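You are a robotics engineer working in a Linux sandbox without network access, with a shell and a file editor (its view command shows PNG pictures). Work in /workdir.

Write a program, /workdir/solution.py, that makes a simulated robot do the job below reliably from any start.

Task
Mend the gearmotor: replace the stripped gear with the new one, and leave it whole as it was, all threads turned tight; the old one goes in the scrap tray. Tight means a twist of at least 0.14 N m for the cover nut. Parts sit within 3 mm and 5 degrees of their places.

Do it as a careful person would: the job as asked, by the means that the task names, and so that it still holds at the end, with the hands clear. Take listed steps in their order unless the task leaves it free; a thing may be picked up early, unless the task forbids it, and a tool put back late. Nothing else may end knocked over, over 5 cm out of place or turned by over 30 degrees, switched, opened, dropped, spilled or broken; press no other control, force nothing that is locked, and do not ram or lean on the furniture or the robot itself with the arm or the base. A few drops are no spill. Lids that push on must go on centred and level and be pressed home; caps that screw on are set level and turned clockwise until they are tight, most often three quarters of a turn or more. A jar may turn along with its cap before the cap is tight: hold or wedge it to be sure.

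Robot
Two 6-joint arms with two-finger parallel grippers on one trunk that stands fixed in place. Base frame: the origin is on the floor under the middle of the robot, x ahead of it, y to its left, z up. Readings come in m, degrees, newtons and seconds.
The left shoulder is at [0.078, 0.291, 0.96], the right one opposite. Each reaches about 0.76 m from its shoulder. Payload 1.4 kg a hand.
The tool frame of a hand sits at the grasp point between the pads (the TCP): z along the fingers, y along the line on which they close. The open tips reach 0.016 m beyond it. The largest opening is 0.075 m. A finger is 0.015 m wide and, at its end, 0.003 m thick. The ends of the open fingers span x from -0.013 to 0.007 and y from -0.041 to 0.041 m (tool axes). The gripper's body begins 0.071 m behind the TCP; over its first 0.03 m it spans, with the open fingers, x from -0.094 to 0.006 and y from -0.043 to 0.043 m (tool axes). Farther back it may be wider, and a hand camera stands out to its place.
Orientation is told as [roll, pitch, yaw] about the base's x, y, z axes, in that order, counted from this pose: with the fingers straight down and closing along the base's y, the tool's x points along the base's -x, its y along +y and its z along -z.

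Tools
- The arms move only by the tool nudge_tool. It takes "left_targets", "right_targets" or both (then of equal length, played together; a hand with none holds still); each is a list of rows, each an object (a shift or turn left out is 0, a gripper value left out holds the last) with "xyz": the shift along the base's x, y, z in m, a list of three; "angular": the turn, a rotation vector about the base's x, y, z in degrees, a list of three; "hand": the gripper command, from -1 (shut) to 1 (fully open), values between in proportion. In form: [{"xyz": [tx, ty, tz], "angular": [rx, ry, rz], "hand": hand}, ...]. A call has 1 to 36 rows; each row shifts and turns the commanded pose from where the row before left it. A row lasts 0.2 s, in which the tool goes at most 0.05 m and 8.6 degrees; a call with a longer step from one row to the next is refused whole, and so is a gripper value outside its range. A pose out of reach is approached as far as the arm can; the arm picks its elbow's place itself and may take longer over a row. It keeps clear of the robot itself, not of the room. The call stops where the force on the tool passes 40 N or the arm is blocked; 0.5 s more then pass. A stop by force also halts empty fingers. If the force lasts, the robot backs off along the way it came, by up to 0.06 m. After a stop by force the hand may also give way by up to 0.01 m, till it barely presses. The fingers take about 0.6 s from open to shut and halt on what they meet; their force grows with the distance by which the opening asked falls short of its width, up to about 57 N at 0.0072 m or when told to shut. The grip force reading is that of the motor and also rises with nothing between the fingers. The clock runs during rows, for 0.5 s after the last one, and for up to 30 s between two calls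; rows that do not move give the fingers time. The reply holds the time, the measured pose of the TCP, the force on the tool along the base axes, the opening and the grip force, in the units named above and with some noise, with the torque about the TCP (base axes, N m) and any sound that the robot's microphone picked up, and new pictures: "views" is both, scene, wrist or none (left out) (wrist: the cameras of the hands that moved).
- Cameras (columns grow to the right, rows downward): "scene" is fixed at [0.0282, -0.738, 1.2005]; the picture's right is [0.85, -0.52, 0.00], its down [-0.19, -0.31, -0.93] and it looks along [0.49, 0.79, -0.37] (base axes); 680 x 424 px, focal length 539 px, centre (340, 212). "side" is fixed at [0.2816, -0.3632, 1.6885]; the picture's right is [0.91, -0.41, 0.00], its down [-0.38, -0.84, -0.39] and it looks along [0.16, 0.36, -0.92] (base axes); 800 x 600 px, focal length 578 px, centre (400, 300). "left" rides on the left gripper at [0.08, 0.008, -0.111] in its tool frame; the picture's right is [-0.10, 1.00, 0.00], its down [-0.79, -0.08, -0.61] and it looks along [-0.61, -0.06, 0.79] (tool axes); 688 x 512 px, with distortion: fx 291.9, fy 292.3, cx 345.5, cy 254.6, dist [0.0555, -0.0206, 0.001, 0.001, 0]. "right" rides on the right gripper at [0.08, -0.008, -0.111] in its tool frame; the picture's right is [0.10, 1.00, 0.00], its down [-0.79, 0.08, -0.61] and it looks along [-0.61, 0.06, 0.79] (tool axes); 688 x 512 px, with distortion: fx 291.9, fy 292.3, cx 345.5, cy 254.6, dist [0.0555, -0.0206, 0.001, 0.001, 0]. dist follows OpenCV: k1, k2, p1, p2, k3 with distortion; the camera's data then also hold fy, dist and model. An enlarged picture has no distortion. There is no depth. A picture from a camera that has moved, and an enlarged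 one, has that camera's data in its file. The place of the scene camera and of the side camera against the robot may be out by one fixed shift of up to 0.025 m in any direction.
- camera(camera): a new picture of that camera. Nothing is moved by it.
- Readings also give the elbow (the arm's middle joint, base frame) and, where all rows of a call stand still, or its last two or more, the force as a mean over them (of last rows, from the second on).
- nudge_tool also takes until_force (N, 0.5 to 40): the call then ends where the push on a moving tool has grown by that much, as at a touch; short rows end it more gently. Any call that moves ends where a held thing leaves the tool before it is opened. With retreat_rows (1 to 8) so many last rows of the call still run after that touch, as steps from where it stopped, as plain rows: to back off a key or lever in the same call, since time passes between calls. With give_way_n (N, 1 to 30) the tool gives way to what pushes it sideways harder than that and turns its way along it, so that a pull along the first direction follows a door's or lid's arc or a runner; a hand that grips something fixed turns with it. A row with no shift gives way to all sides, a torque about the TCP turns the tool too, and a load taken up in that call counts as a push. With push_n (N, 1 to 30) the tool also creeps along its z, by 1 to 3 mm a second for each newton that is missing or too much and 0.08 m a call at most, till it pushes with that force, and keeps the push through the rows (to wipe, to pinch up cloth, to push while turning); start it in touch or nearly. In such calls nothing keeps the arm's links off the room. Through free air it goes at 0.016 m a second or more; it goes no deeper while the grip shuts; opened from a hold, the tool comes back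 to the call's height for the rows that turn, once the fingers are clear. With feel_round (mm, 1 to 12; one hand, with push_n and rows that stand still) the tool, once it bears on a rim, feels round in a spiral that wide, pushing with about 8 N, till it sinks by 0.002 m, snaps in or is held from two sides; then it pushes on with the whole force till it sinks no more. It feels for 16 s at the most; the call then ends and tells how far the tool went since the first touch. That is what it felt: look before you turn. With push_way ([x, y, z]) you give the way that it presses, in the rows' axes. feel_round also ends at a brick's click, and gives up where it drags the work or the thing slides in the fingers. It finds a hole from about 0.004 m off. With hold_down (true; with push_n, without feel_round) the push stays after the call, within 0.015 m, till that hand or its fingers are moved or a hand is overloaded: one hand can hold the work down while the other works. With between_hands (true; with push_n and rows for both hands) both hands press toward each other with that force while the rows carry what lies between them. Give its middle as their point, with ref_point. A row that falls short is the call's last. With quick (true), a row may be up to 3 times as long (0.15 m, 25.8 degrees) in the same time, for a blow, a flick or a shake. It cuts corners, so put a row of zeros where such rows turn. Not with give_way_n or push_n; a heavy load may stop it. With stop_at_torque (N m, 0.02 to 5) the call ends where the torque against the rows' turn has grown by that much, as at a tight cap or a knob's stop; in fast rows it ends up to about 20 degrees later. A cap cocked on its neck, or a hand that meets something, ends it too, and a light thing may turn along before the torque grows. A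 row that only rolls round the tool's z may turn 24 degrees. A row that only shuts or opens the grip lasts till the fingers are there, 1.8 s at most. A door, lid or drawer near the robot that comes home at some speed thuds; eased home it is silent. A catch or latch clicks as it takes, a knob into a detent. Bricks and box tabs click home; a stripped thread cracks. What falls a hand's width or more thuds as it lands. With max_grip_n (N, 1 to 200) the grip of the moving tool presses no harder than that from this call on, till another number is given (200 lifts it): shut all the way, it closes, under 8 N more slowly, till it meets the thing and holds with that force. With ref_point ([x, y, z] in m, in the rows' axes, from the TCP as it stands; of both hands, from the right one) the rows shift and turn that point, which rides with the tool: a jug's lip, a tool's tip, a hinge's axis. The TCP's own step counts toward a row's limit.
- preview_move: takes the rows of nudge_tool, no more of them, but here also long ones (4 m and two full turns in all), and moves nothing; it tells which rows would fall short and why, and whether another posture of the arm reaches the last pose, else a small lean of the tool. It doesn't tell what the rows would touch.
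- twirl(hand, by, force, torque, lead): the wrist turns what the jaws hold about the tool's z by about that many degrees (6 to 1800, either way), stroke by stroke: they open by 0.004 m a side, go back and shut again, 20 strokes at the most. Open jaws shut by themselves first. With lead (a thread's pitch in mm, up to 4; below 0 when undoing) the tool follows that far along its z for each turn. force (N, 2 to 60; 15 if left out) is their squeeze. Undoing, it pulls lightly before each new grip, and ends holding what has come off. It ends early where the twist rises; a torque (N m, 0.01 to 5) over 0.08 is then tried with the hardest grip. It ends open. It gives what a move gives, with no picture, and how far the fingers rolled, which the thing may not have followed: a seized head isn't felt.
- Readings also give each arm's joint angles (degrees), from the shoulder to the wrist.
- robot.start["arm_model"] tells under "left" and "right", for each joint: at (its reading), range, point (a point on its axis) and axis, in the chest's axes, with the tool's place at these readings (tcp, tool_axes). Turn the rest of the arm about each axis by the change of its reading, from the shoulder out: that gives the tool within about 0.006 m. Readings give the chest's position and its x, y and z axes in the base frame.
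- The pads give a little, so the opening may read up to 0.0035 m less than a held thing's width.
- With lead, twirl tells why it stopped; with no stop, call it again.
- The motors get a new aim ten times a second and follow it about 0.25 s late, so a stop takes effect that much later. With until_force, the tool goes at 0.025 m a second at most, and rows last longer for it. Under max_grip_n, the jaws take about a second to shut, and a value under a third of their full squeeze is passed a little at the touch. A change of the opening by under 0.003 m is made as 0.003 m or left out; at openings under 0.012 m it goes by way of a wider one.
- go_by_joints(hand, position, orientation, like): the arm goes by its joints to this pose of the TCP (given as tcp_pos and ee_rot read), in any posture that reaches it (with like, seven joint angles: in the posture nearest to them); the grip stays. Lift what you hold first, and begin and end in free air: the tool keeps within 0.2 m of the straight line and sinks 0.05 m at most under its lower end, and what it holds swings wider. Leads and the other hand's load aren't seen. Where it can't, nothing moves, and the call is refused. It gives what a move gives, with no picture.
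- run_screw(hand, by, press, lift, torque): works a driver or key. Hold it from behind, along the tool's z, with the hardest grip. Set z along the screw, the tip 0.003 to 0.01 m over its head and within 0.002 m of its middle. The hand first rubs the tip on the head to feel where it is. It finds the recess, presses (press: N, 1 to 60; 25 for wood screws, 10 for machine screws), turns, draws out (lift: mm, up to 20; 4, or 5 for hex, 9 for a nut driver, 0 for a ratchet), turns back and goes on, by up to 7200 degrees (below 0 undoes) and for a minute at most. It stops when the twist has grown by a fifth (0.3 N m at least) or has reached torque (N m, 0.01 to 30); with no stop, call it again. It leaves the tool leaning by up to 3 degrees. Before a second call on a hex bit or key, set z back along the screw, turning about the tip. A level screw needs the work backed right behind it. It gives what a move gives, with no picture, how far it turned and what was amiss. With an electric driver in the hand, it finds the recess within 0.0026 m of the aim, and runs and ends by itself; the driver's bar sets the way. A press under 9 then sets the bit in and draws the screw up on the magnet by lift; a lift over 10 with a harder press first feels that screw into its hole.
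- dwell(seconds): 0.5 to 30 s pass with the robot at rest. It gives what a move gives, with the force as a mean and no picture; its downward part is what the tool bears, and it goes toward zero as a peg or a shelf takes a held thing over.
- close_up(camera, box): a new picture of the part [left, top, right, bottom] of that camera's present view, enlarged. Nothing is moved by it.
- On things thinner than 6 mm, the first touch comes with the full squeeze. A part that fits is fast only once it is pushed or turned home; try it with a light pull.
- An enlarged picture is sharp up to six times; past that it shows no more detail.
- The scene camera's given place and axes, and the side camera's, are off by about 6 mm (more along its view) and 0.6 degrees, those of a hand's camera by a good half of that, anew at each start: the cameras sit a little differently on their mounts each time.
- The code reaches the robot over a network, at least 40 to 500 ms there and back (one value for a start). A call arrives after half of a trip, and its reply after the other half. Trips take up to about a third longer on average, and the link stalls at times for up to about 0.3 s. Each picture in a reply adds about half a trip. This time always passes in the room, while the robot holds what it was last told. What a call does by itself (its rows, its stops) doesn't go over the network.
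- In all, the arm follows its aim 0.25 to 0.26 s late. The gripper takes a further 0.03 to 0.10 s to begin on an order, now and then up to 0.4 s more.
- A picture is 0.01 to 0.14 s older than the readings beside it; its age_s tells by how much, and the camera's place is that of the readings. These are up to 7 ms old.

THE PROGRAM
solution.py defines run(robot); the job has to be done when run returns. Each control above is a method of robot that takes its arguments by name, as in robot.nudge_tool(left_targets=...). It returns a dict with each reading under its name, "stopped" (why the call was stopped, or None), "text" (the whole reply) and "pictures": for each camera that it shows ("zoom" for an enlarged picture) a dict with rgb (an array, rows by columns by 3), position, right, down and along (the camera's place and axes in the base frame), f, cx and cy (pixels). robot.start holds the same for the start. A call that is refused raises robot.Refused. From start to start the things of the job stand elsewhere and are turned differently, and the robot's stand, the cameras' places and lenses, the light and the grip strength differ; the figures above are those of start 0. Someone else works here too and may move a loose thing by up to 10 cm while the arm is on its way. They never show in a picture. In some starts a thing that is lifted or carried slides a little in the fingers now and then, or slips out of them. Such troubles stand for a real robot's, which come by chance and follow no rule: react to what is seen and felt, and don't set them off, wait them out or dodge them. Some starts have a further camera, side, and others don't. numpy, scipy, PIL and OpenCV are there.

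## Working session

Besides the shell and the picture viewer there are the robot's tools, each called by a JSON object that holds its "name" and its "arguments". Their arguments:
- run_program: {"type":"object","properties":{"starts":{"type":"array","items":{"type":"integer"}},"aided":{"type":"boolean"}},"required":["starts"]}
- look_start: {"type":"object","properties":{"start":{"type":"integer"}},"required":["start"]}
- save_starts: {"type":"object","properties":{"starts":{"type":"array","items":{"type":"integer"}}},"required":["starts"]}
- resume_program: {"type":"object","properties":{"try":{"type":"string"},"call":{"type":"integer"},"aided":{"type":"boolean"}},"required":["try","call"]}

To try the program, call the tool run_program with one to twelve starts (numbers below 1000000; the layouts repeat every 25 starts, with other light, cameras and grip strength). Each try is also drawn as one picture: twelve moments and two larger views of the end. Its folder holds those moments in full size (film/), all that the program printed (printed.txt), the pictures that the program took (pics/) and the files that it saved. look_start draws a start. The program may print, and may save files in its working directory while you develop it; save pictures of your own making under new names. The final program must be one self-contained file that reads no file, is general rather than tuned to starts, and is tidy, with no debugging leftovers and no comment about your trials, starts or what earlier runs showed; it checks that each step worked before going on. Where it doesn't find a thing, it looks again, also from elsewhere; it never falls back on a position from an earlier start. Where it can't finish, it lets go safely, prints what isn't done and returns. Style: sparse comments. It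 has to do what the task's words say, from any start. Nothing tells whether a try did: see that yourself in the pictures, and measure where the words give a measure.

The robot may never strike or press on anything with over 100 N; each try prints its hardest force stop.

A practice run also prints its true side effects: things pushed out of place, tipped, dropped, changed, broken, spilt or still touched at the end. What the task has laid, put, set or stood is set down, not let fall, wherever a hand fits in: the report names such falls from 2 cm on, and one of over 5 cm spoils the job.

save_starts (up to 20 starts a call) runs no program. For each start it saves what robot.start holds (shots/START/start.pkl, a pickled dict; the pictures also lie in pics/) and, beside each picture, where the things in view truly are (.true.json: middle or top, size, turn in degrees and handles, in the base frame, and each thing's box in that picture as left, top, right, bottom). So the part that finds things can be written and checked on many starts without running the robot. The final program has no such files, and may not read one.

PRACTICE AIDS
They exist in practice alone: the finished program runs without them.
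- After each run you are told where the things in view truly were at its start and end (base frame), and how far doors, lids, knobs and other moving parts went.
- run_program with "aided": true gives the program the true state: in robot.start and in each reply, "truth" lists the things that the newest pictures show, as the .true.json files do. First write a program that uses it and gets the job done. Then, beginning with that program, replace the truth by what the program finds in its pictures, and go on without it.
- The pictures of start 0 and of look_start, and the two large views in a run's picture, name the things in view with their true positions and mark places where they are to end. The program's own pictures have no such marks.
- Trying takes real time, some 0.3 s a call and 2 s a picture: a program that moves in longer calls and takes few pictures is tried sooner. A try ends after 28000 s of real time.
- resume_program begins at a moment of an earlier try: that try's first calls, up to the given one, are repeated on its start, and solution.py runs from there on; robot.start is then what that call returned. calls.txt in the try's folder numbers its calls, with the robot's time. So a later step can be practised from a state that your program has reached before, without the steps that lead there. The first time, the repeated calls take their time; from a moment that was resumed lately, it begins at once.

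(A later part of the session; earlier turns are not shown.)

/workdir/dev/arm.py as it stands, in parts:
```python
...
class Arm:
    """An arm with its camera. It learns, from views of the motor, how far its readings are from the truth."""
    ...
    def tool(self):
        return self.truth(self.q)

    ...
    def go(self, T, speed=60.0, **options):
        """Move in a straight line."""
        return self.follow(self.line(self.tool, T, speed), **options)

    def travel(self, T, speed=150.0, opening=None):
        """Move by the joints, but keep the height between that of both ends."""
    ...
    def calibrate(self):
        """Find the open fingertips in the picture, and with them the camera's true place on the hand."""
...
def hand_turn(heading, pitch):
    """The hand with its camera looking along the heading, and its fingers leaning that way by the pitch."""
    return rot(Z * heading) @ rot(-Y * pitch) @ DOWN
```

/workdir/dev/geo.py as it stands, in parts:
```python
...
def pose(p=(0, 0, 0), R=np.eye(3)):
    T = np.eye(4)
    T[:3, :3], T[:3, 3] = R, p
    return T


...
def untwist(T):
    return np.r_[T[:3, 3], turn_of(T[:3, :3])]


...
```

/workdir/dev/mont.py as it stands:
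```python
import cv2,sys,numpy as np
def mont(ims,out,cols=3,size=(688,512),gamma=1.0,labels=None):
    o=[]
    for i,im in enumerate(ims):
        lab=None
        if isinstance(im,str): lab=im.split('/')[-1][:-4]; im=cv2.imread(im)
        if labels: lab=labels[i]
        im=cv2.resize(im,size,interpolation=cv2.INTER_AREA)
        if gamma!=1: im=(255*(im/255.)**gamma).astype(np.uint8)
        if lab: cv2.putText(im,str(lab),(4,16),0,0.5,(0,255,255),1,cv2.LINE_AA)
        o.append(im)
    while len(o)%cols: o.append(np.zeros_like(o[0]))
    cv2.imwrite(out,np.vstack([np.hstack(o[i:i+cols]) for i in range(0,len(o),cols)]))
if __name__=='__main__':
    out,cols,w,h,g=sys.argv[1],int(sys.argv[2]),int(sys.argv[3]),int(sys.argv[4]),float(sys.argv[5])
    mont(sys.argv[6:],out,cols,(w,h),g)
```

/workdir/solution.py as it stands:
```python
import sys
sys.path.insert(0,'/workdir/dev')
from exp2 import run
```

```bash
cd /workdir; ls runs/007_start20 runs/007_start20/pics runs/007_start20/film; cat runs/007_start20/printed.txt | cut -c1-220 | head -80; head -30 runs/007_start20/calls.txt | cut -c1-200; cat dev/dbg.py dev/refine.py
```

```text
runs/007_start20:
calls.txt
film
film.png
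pics
printed.txt
solution.py

runs/007_start20/film:
00_0s.png
01_24s.png
02_50s.png
03_74s.png
04_99s.png
05_123s.png
06_150s.png
07_198s.png
08_248s.png
09_309s.png
10_385s.png
11_473s.png

runs/007_start20/pics:
000_left.json
000_left.png
000_right.json
000_right.png
000_scene.json
000_scene.png
000_side.json
000_side.png
002_zoom.json
002_zoom.png
003_left.json
003_left.png
006_left.json
006_left.png
009_left.json
009_left.png
013_left.json
013_left.png
024_zoom.json
024_zoom.png
103_zoom.json
103_zoom.png
107_left.json
107_left.png
108_zoom.json
108_zoom.png
120_left.json
120_left.png
123_left.json
123_left.png
132_left.json
132_left.png
142_zoom.json
142_zoom.png
246_zoom.json
246_zoom.png
250_left.json
250_left.png
251_zoom.json
251_zoom.png
True [-1.49  1.14  3.01 -0.    0.    0.  ]
fix 0.85 dtool [ 4.33 -2.12  1.26] [ 0.38  1.26 -1.37] resid [-0.    0.04  0.03  0.08 -0.01  0.  ]
fix 0.95 dtool [-5.06 -1.29  4.81] [-0.03 -1.99 -0.45] resid [ 0.01 -0.03 -0.05 -0.48 -0.09  0.09]
fix 0.93 dtool [-0.3   4.05 -3.41] [-1.42 -0.81  0.73] resid [-0.24 -0.   -0.55 -0.12  0.4   0.03]
fix 0.93 dtool [-0.26  0.08 -0.28] [-0.28 -0.19 -0.16] resid [-0.11  0.03 -0.27 -0.14  0.18  0.07]
at nut tip [-98.35  -0.57 107.67] w 30.3 F [ 0.5 -1.1 -0.3] T [-0.01 -0.03  0.  ] None 24.4 None
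160 z 108.4 107.6 108.1 108.3 tip [-99.6   -0.91 108.34] w 18.3 F [ 2.6  0.3 -6. ] T [-0.01  0.01  0.03] None 31.9 None
320 z 108.7 107.4 107.8 108.2 tip [-99.22  -1.1  108.23] w 18.9 F [-1.  -1.3 -5.6] T [ 0.    0.03 -0.02] None 44.1 None
480 z 109.1 107.9 108.3 108.5 tip [-98.62  -1.12 108.54] w 18.599999999999998 F [-1.2 -0.5 -6.3] T [-0.02 -0.1  -0.03] None 56.4 None
640 z 109.4 108.9 109.2 109.3 tip [-98.41  -1.08 109.32] w 18.3 F [-0.2 -1.2 -5.8] T [ 0.01  0.05 -0.02] None 68.8 None
800 z 109.8 108.9 109.2 109.9 tip [-99.72  -0.66 109.91] w 18.599999999999998 F [ 1.7 -0.9 -4.8] T [0.07 0.08 0.  ] None 81.4 None
960 z 110.1 109.3 109.7 109.9 tip [-99.22  -0.64 109.91] w 18.9 F [ 0.9 -0.1 -3.5] T [ 0.   -0.01  0.01] None 93.6 None
1120 z 110.5 109.9 110.5 110.6 tip [-99.29  -0.74 110.59] w 18.3 F [-1.1 -0.5 -5.4] T [ 0.04 -0.04 -0.03] None 106.0 None
1280 z 110.8 109.0 109.8 109.7 tip [-99.84  -1.03 109.7 ] w 18.599999999999998 F [ 0.5 -0.1 -6.9] T [ 0.01  0.06 -0.04] None 118.1 None
1440 z 111.2 109.8 110.4 110.6 tip [-99.92  -0.34 110.6 ] w 18.9 F [-0.9  0.2 -3.8] T [-0.01 -0.08 -0.04] None 130.3 None
1600 z 111.6 110.6 111.0 111.5 tip [-99.41  -0.29 111.48] w 18.599999999999998 F [ 1.5 -0.4 -4.3] T [ 0.03  0.14 -0.06] None 142.6 None
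1760 z 111.9 110.9 111.7 111.6 tip [-99.65  -0.79 111.56] w 18.599999999999998 F [ 0.1 -0.8 -5.3] T [ 0.05 -0.04  0.01] None 155.3 None
1920 z 112.3 111.5 111.7 111.9 tip [-98.91  -0.88 111.86] w 18.9 F [-0.6  0.1 -2.7] T [ 0.    0.   -0.03] None 168.1 None
2080 z 112.6 112.1 112.9 113.0 tip [-98.81  -0.56 113.04] w 18.599999999999998 F [ 1.6 -0.1 -5.3] T [-0.02  0.02 -0.05] None 180.5 None
2240 z 113.0 111.7 112.8 116.9 tip [-97.25  -2.06 116.86] w 18.599999999999998 F [ 0.1  0.7 -0.6] T [ 0.02 -0.03 -0.05] None 192.9 None
lifted tip [-97.94  -3.81 131.08] w 18.599999999999998 F [ 0.2  0.3 -1.8] T [ 0.    0.   -0.03] None 194.1 None
fix 0.9 dtool [ 1.37 -2.43 -1.89] [ 0.01 -0.17  0.3 ] resid [-0.11  0.05 -0.07 -0.13 -0.08 -0.18]
down 13 tip [-95.23 -89.61  38.46] w 18.3 F [-8.3  0.  23.4] T [-0.41 -2.34  0.03] None 202.1 None
down 11 tip [-93.98 -89.57  38.26] w 18.3 F [-11.    1.4  25.3] T [-0.45 -2.49  0.02] None 203.4 None
down 9 tip [-94.17 -89.58  37.39] w 18.3 F [-12.1   1.2  27.2] T [-0.51 -2.77  0.02] None 204.8 None
down 7 tip [-93.58 -90.3   36.32] w 18.3 F [-10.9   3.5  27.6] T [-0.57 -2.86  0.  ] None 206.2 None
down 5 tip [-93.83 -91.04  35.05] w 18.3 F [-12.1   2.   30. ] T [-0.5  -2.95  0.02] None 207.5 None
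down 3 tip [-93.71 -91.03  34.95] w 18.3 F [-13.5   2.6  31.7] T [-0.59 -3.25  0.06] None 208.9 None
down 1 tip [-93.61 -91.16  35.15] w 18.3 F [-12.9   3.5  32.2] T [-0.61 -3.28  0.07] None 210.2 None
real 560.31480717659
fix 0.78 dtool [-4.74 -2.36 -0.81] [-0.47  0.78 -0.66] resid [-0.05  0.1  -0.08  0.1   0.07  0.04]
fix 0.84 dtool [0.29 2.75 0.67] [ 0.39 -0.18 -0.03] resid [ 0.28 -0.12 -0.08 -0.05  0.15  0.06]
fix 0.89 dtool [-0.08  0.58 -0.5 ] [ 0.09 -0.02  0.  ] resid [ 0.05 -0.03  0.06 -0.06  0.05  0.  ]
at nut tip [ 96.99  -0.72 107.97] w 29.4 F [ 0.39 -0.18  0.1 ] T [ 0.01 -0.02  0.01] None 238.5 None
110 z 108.2 108.0 107.7 108.2 tip [ 94.3    2.02 108.  ] w 18.3 F [ 2.1  1.7 -6.9] T [ 0.1   0.08 -0.04] None 244.1 None
220 z 108.5 110.0 109.6 109.9 tip [ 94.34   2.32 109.77] w 18.599999999999998 F [ 1.8  1.  -2.8] T [ 0.13  0.04 -0.03] None 253.7 None
330 z 108.7 110.7 110.2 110.5 tip [ 94.44   1.34 110.34] w 18.9 F [ 0.5  1.3 -2.2] T [-0.03 -0.07  0.01] None 262.9 None
440 z 109.0 110.7 110.6 110.9 tip [ 94.53   1.34 110.74] w 18.3 F [ 1.5  2.2 -3.2] T [0.06 0.02 0.  ] None 272.2 None
550 z 109.2 111.1 110.9 111.3 tip [ 94.25   1.76 111.14] w 18.599999999999998 F [ 0.8  1.5 -2.5] T [-0.04 -0.06 -0.04] None 281.6 None
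660 z 109.5 111.3 110.9 111.1 tip [ 94.24   1.99 110.95] w 18.9 F [ 1.4  1.2 -4.2] T [0.15 0.02 0.  ] None 291.1 None
770 z 109.7 111.6 111.3 111.7 tip [ 94.44   1.33 111.53] w 18.3 F [ 0.1  1.7 -4.8] T [ 0.05  0.   -0.1 ] None 300.7 None
880 z 110.0 110.9 110.5 110.8 tip [ 94.47   1.73 110.64] w 18.599999999999998 F [ 0.3  1.5 -3.5] T [-0.09 -0.08 -0.05] None 310.1 None
990 z 110.2 111.1 110.7 111.1 tip [ 94.78   0.89 110.92] w 18.9 F [ 0.5  1.8 -3. ] T [ 0.01  0.02 -0.01] None 319.4 None
1100 z 110.4 111.9 111.6 112.0 tip [ 94.52   1.22 111.81] w 18.3 F [ 0.8  0.8 -3.9] T [ 0.11  0.05 -0.02] None 328.6 None
1210 z 110.7 112.2 111.7 112.0 tip [ 94.45   0.88 111.79] w 18.599999999999998 F [ 0.1  0.6 -3. ] T [ 0.   -0.05 -0.05] None 338.0 None
1320 z 110.9 112.4 111.7 112.3 tip [ 94.7    0.78 112.1 ] w 18.9 F [ 0.7  1.2 -3.6] T [-0.01 -0.04 -0.04] None 347.6 None
1430 z 111.2 112.1 111.9 112.2 tip [ 94.72   0.79 112.  ] w 18.599999999999998 F [ 0.3  0.2 -3.2] T [0.12 0.03 0.01] None 357.0 None
1540 z 111.4 112.4 112.2 112.6 tip [ 94.82   0.8  112.4 ] w 18.599999999999998 F [ 1.2  0.8 -3.9] T [-0.02 -0.08 -0.04] None 366.4 None
1650 z 111.7 111.9 111.8 112.3 tip [ 94.82   0.05 112.09] w 18.9 F [ 1.1 -0.4 -4.2] T [ 0.14  0.06 -0.02] None 375.6 None
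1760 z 111.9 113.1 113.1 113.2 tip [ 94.5    0.51 112.98] w 18.599999999999998 F [-1.1  1.6 -2. ] T [-0.02 -0.04  0.  ] None 384.9 None
1870 z 112.2 112.3 112.0 112.4 tip [ 94.42   0.81 112.2 ] w 18.599999999999998 F [ 1.4 -0.2 -3.8] T [ 0.18  0.17 -0.04] None 395.0 None
1980 z 112.4 113.3 112.8 113.1 tip [ 94.74   0.07 112.97] w 18.9 F [ 1.   0.7 -3.7] T [ 0.07 -0.03 -0.02] None 404.4 None
2090 z 112.6 113.5 113.2 113.6 tip [ 94.58  -0.06 113.44] w 18.599999999999998 F [ 0.4  0.5 -1.5] T [-0.02  0.06 -0.02] None 413.9 None
2200 z 112.9 112.5 113.1 113.7 tip [ 94.54   0.29 113.56] w 18.599999999999998 F [0.4 0.2 0. ] T [0.   0.01 0.02] None 423.6 None
2310 z 113.1 112.7 112.4 114.7 tip [ 94.48  -0.46 114.53] w 18.9 F [-0.2 -0.1 -0.2] T [ 0.   -0.01  0.  ] None 433.0 None
2420 z 113.4 113.1 113.0 114.8 tip [ 94.78   0.25 114.64] w 18.9 F [-1.   0.5 -0.1] T [-0.01 -0.01 -0.01] None 442.5 None
2530 z 113.6 113.3 113.2 116.6 tip [ 94.94  -0.68 116.39] w 18.599999999999998 F [-0.3  1.1 -0.3] T [-0.02  0.03 -0.02] None 452.2 None
lifted tip [ 93.2   -1.09 128.91] w 18.599999999999998 F [ 0.3  0.3 -0.7] T [-0.02  0.02  0.01] None 453.4 None
fix 0.78 dtool [-2.42 -4.34 -1.07] [-0.42 -1.21 -0.1 ] resid [-0.24 -0.32 -0.1  -0.62  0.04  0.05]
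down 13 tip [ 96.04 -54.96  22.97] w 18.599999999999998 F [-8.1  3.1 15.4] T [-0.38 -1.29  0.07] None 459.4 None
down 11 tip [ 95.84 -55.42  23.2 ] w 18.599999999999998 F [-7.3  2.6 14.1] T [-0.33 -1.17  0.09] None 461.0 None
down 9 tip [ 96.23 -54.77  22.6 ] w 18.599999999999998 F [-9.7  3.6 17.7] T [-0.42 -1.52  0.05] None 462.5 None
down 7 tip [ 96.21 -54.87  22.7 ] w 18.599999999999998 F [-10.7   3.9  18.8] T [-0.54 -1.67  0.13] None 464.1 None
down 5 tip [ 96.3  -54.83  22.73] w 18.599999999999998 F [-10.1   3.   17.7] T [-0.47 -1.51  0.08] None 465.6 None
down 3 tip [ 95.96 -54.73  22.33] w 18.599999999999998 F [-12.6   3.6  21.5] T [-0.56 -1.87  0.07] None 467.2 None
down 1 tip [ 95.82 -54.4   21.86] w 18.599999999999998 F [-15.7   5.1  22.9] T [-0.7  -1.99  0.16] None 468.8 None
real 1227.1668956279755
1 2.5 s nudge_tool
2 2.5 s close_up
3 2.6 s camera
4 6.8 s nudge_tool
5 6.8 s camera
6 13.0 s nudge_tool
7 13.0 s camera
8 14.4 s nudge_tool
9 15.3 s nudge_tool
10 16.3 s nudge_tool
11 16.4 s camera
12 17.7 s nudge_tool
13 18.7 s nudge_tool
14 19.6 s nudge_tool
15 20.6 s nudge_tool
16 21.5 s nudge_tool
17 22.5 s nudge_tool
18 23.4 s nudge_tool
19 24.4 s nudge_tool
20 24.5 s close_up
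21 26.2 s nudge_tool
22 30.9 s nudge_tool
23 31.9 s nudge_tool
24 37.3 s nudge_tool
25 38.4 s nudge_tool
26 43.2 s nudge_tool
27 44.1 s nudge_tool
28 49.5 s nudge_tool
29 50.7 s nudge_tool
30 55.4 s nudge_tool
import json,cv2,numpy as np
from geo import *
def load(path):
    path=path[:-4] if path.endswith('.png') else path
    p=json.load(open(path+'.json')); p['rgb']=cv2.imread(path+'.png')[:,:,::-1]; return View(p)
def overlay(view,items,k=2,gamma=1.0):
    im=cv2.resize(view.rgb[:,:,::-1],None,fx=k,fy=k,interpolation=cv2.INTER_CUBIC)
    if gamma!=1: im=(255*(im/255.)**gamma).astype(np.uint8)
    for solids,T,others in items:
        e=Edges(view,solids,T,others,4,4)
        if not len(e.points): continue
        settle([e],T,T,np.eye(6)*1e-8,[1])
        for p,w in zip(e.pixel,e.weight):
            cv2.circle(im,tuple(np.round(((p+0.5)*k-0.5)*16).astype(int)),16,(255,0,255) if w>0.45 else (0,0,255),-1,cv2.LINE_AA,4)
    return im
from dbg import *
def bounds(s):
    if isinstance(s,Hull): return s.points.min(0),s.points.max(0)
    return np.r_[s.xy-s.radius,s.low],np.r_[s.xy+s.radius,s.high]
def refine(model,D,free,sets,iters=4,scales=(3,2,1.2,1),sigma=1.0):
    """sets: list of dict(views,T,others,key(optional arg for model)); refines D[free] and T in place"""
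    for it in range(iters):
        n=len(free); H=np.eye(n)/sigma**2; g=np.zeros(n); keep=[]; cache={}
        for st in sets:
            key=st.get('key')
            if key not in cache:
                mk=(lambda d:model(d,key)) if key is not None else model
                S=mk(D); B=np.array([bounds(s) for s in S]); dB=[]
                for k in free:
                    d=dict(D); d[k]+=0.05; dB.append((np.array([bounds(s) for s in mk(d)])-B)/0.05)
                cache[key]=S,B,np.array(dB)
            S,B,dB=cache[key]
            es=[Edges(v,S,st['T'],st['others'],3,8) for v in st['views']]; es=[e for e in es if len(e.points)]
            sc=scales[min(it,len(scales)-1)]
            st['T'],_,st['met']=settle(es,st['T'],st['T'],np.eye(6)*4,[sc]*3)
            settle(es,st['T'],st['T'],np.eye(6)*1e-9,[sc])
            Js,Ks,ws,ms=[],[],[],[]
            for e in es:
                dist=np.array([np.abs(s.distance(e.points))+(0 if s.tracked else 9)+1e-6*s.reach for s in S]); own=dist.argmin(0)
                t=(e.points-B[own,0])/(B[own,1]-B[own,0])
                dp=dB[:,own,0]*(1-t)+dB[:,own,1]*t
                J=e.rates(st['T']); Js.append(J); Ks.append(np.einsum('kij,ij->ik',dp,J[:,:3])); ws.append(e.weight); ms.append(e.miss)
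            J,K,w,m=map(np.concatenate,(Js,Ks,ws,ms))
            A=J.T@(J*w[:,None])+np.eye(6)*0.01; C=J.T@(K*w[:,None]); a=J.T@(w*m)
            H+=K.T@(K*w[:,None])-C.T@np.linalg.solve(A,C); g+=K.T@(w*m)-C.T@np.linalg.solve(A,a)
            st['rms']=np.sqrt((w*m*m).sum()/w.sum())
        d=np.linalg.solve(H,g)
        for k,x in zip(free,d): D[k]=round(D[k]+x,3)
    sd=np.sqrt(np.diag(np.linalg.inv(H)))
    print(' '.join(f'{k}={D[k]:.2f}({s:.2f})' for k,s in zip(free,sd)))
    print('met',np.round([s['met'] for s in sets],2)); print('rms',np.round([s['rms'] for s in sets],2))
```

View /workdir/start0/pics/000_scene.png

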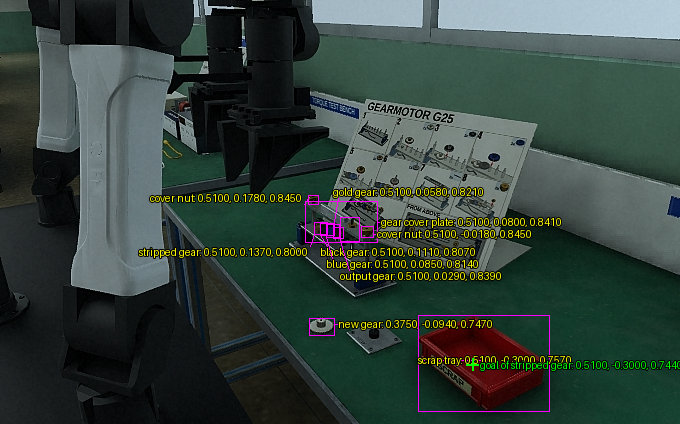

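View /workdir/runs/007_start20/film.png

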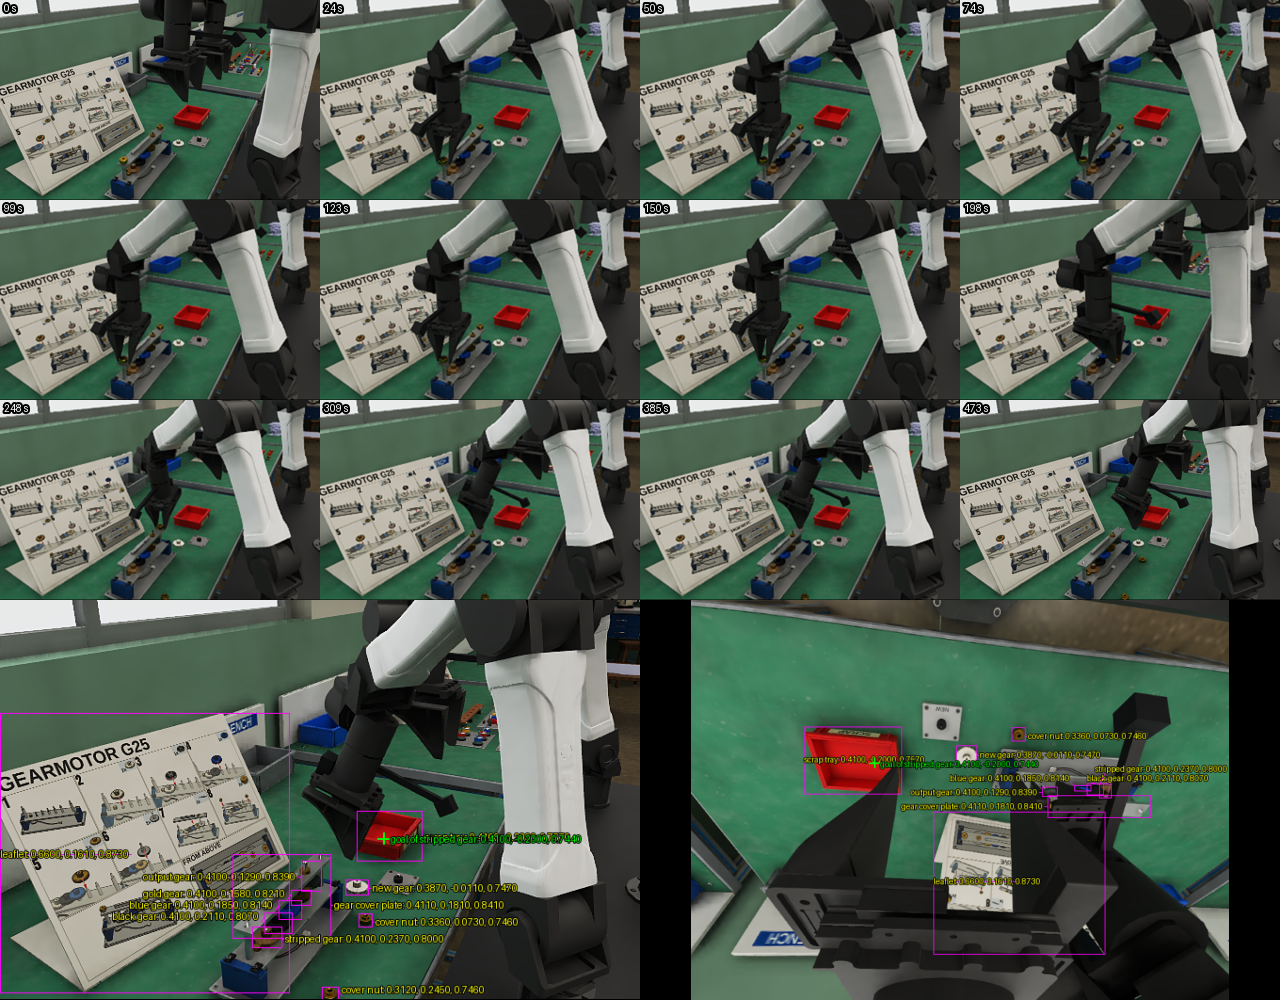

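```bash
cd /workdir; python3 dev/mont.py /tmp/m.png 3 688 512 0.8 runs/007_start20/pics/{003_left,006_left,009_left,013_left,107_left,120_left}.png; cat shots/20/pics/000_side.true.json | head -80 | tr -d ' \n' | cut -c1-1500
```

```text
{"time_s":0.0,"things":[{"name":"newgear","centre":[0.387,-0.011,0.747],"size":[0.036,0.036,0.015],"yaw":-34.0,"tilt":0,"foot_top_z":[0.74,0.755],"box":[369,397,396,424]},{"name":"blackgear","centre":[0.41,0.211,0.807],"size":[0.038,0.038,0.015],"yaw":-90.0,"tilt":0,"foot_top_z":[0.8,0.815],"box":[495,285,506,303]},{"name":"bluegear","centre":[0.41,0.185,0.814],"size":[0.04,0.04,0.015],"yaw":-90.0,"tilt":0,"foot_top_z":[0.807,0.822],"box":[468,291,496,315]},{"name":"goldgear","centre":[0.41,0.158,0.821],"size":[0.041,0.041,0.015],"yaw":-90.0,"tilt":0,"foot_top_z":[0.814,0.829],"box":[455,301,486,328]},{"name":"outputgear","centre":[0.41,0.129,0.839],"size":[0.043,0.043,0.036],"yaw":-90.0,"tilt":0,"foot_top_z":[0.821,0.857],"box":[442,312,475,343]},{"name":"gearcoverplate","centre":[0.41,0.18,0.841],"size":[0.216,0.028,0.016],"yaw":-90.0,"tilt":0,"foot_top_z":[0.833,0.849],"box":[425,237,534,361]},{"name":"covernut","centre":[0.41,0.278,0.845],"size":[0.02,0.02,0.013],"yaw":-90.0,"tilt":0,"foot_top_z":[0.839,0.852],"box":[516,236,531,251]},{"name":"covernut","centre":[0.41,0.082,0.845],"size":[0.02,0.02,0.013],"yaw":-90.0,"tilt":0,"foot_top_z":[0.839,0.852],"box":[431,337,447,354]},{"name":"strippedgear","centre":[0.41,0.237,0.8],"size":[0.036,0.036,0.015],"yaw":-90.0,"tilt":0,"foot_top_z":[0.793,0.808],"box":[504,276,515,292]},{"name":"scraptray","top":[0.41,-0.2,0.744],"size":[0.118,0.088],"yaw":-90.0},{"name":"scraptray","centre":[0.41,-0.2,0.757],"size":[0.13,0.1,0.035],"y
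```

View /tmp/m.png

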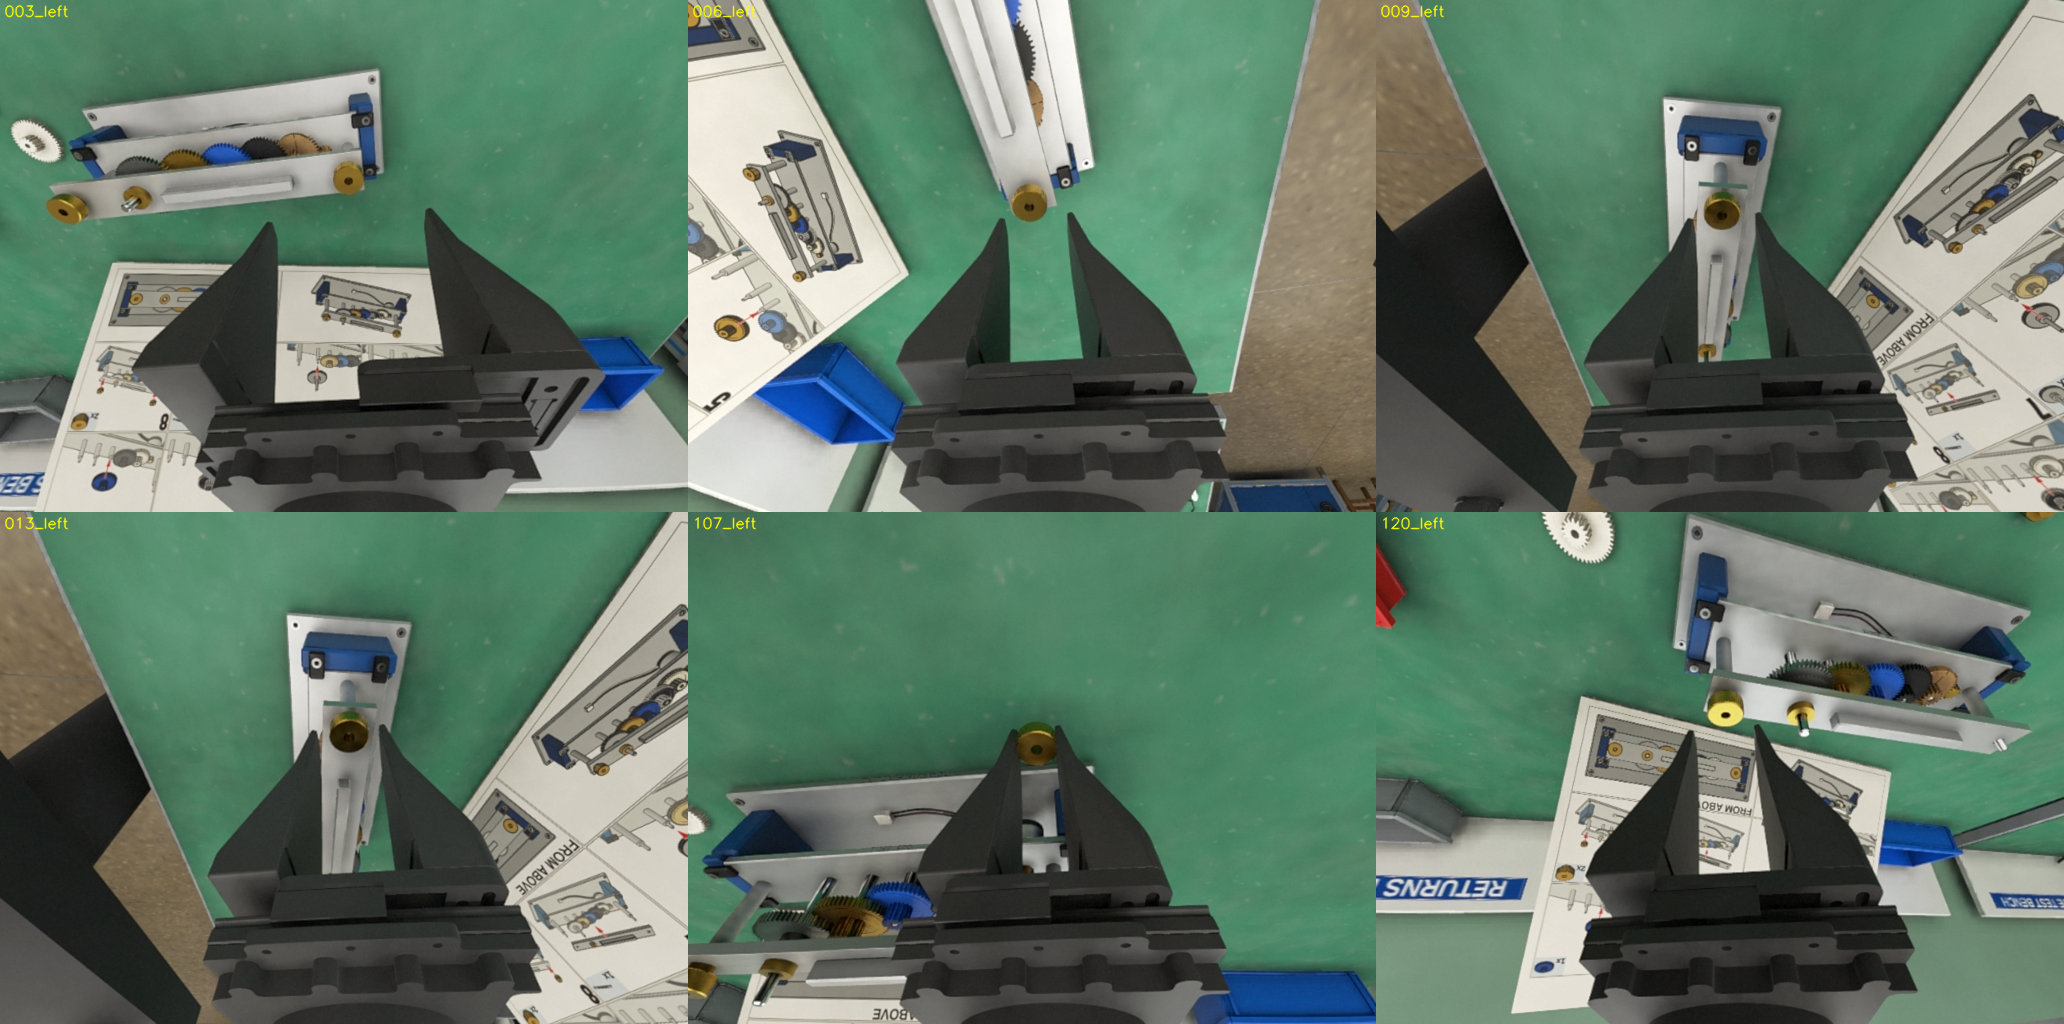

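```bash
cd /workdir; cat dev/use.sh; cat > dev/exp3.py <<'EOF'
from arm import *
import time,pickle
np.set_printoptions(suppress=True,linewidth=200,precision=2)
def run(robot):
    t0=time.time(); print('wall',t0)
    arms=[Arm(robot,s) for s in('left','right')]; shots=[]
    for a,s in zip(arms,(1,-1)):
        a.go(pose([*a.tool[:2,3],1050],a.tool[:3,:3]),150)
        a.travel(pose([330,360*s,1060],hand_turn(0,0)),speed=200,opening=75)
        print(a.calibrate(),untwist(inv(a.mount)@a.camera))
    for a,s in zip(arms,(1,-1)):
        for x,y in((330,80),(480,100),(500,330),(330,360)):
            a.travel(pose([x,y*s,1060],hand_turn(0,0)),speed=200)
            print(a.tool[:3,3],a.reply['stopped'],a.reply['time'],time.time()-t0)
            r=robot.camera(camera=a.side); shots.append(dict(side=a.side,q=a.q,pic=r['pictures'][a.side],width=a.width,camera=a.camera,mount=a.mount))
    st={k:v for k,v in robot.start.items()}
    pickle.dump(dict(start=st,shots=shots),open('survey.pkl','wb'))
    print('wall',time.time())
EOF
bash dev/use.sh exp3
```

```text
#!/bin/bash
cat > /workdir/solution.py <<EOT
import sys
sys.path.insert(0,'/workdir/dev')
from $1 import run
EOT
```

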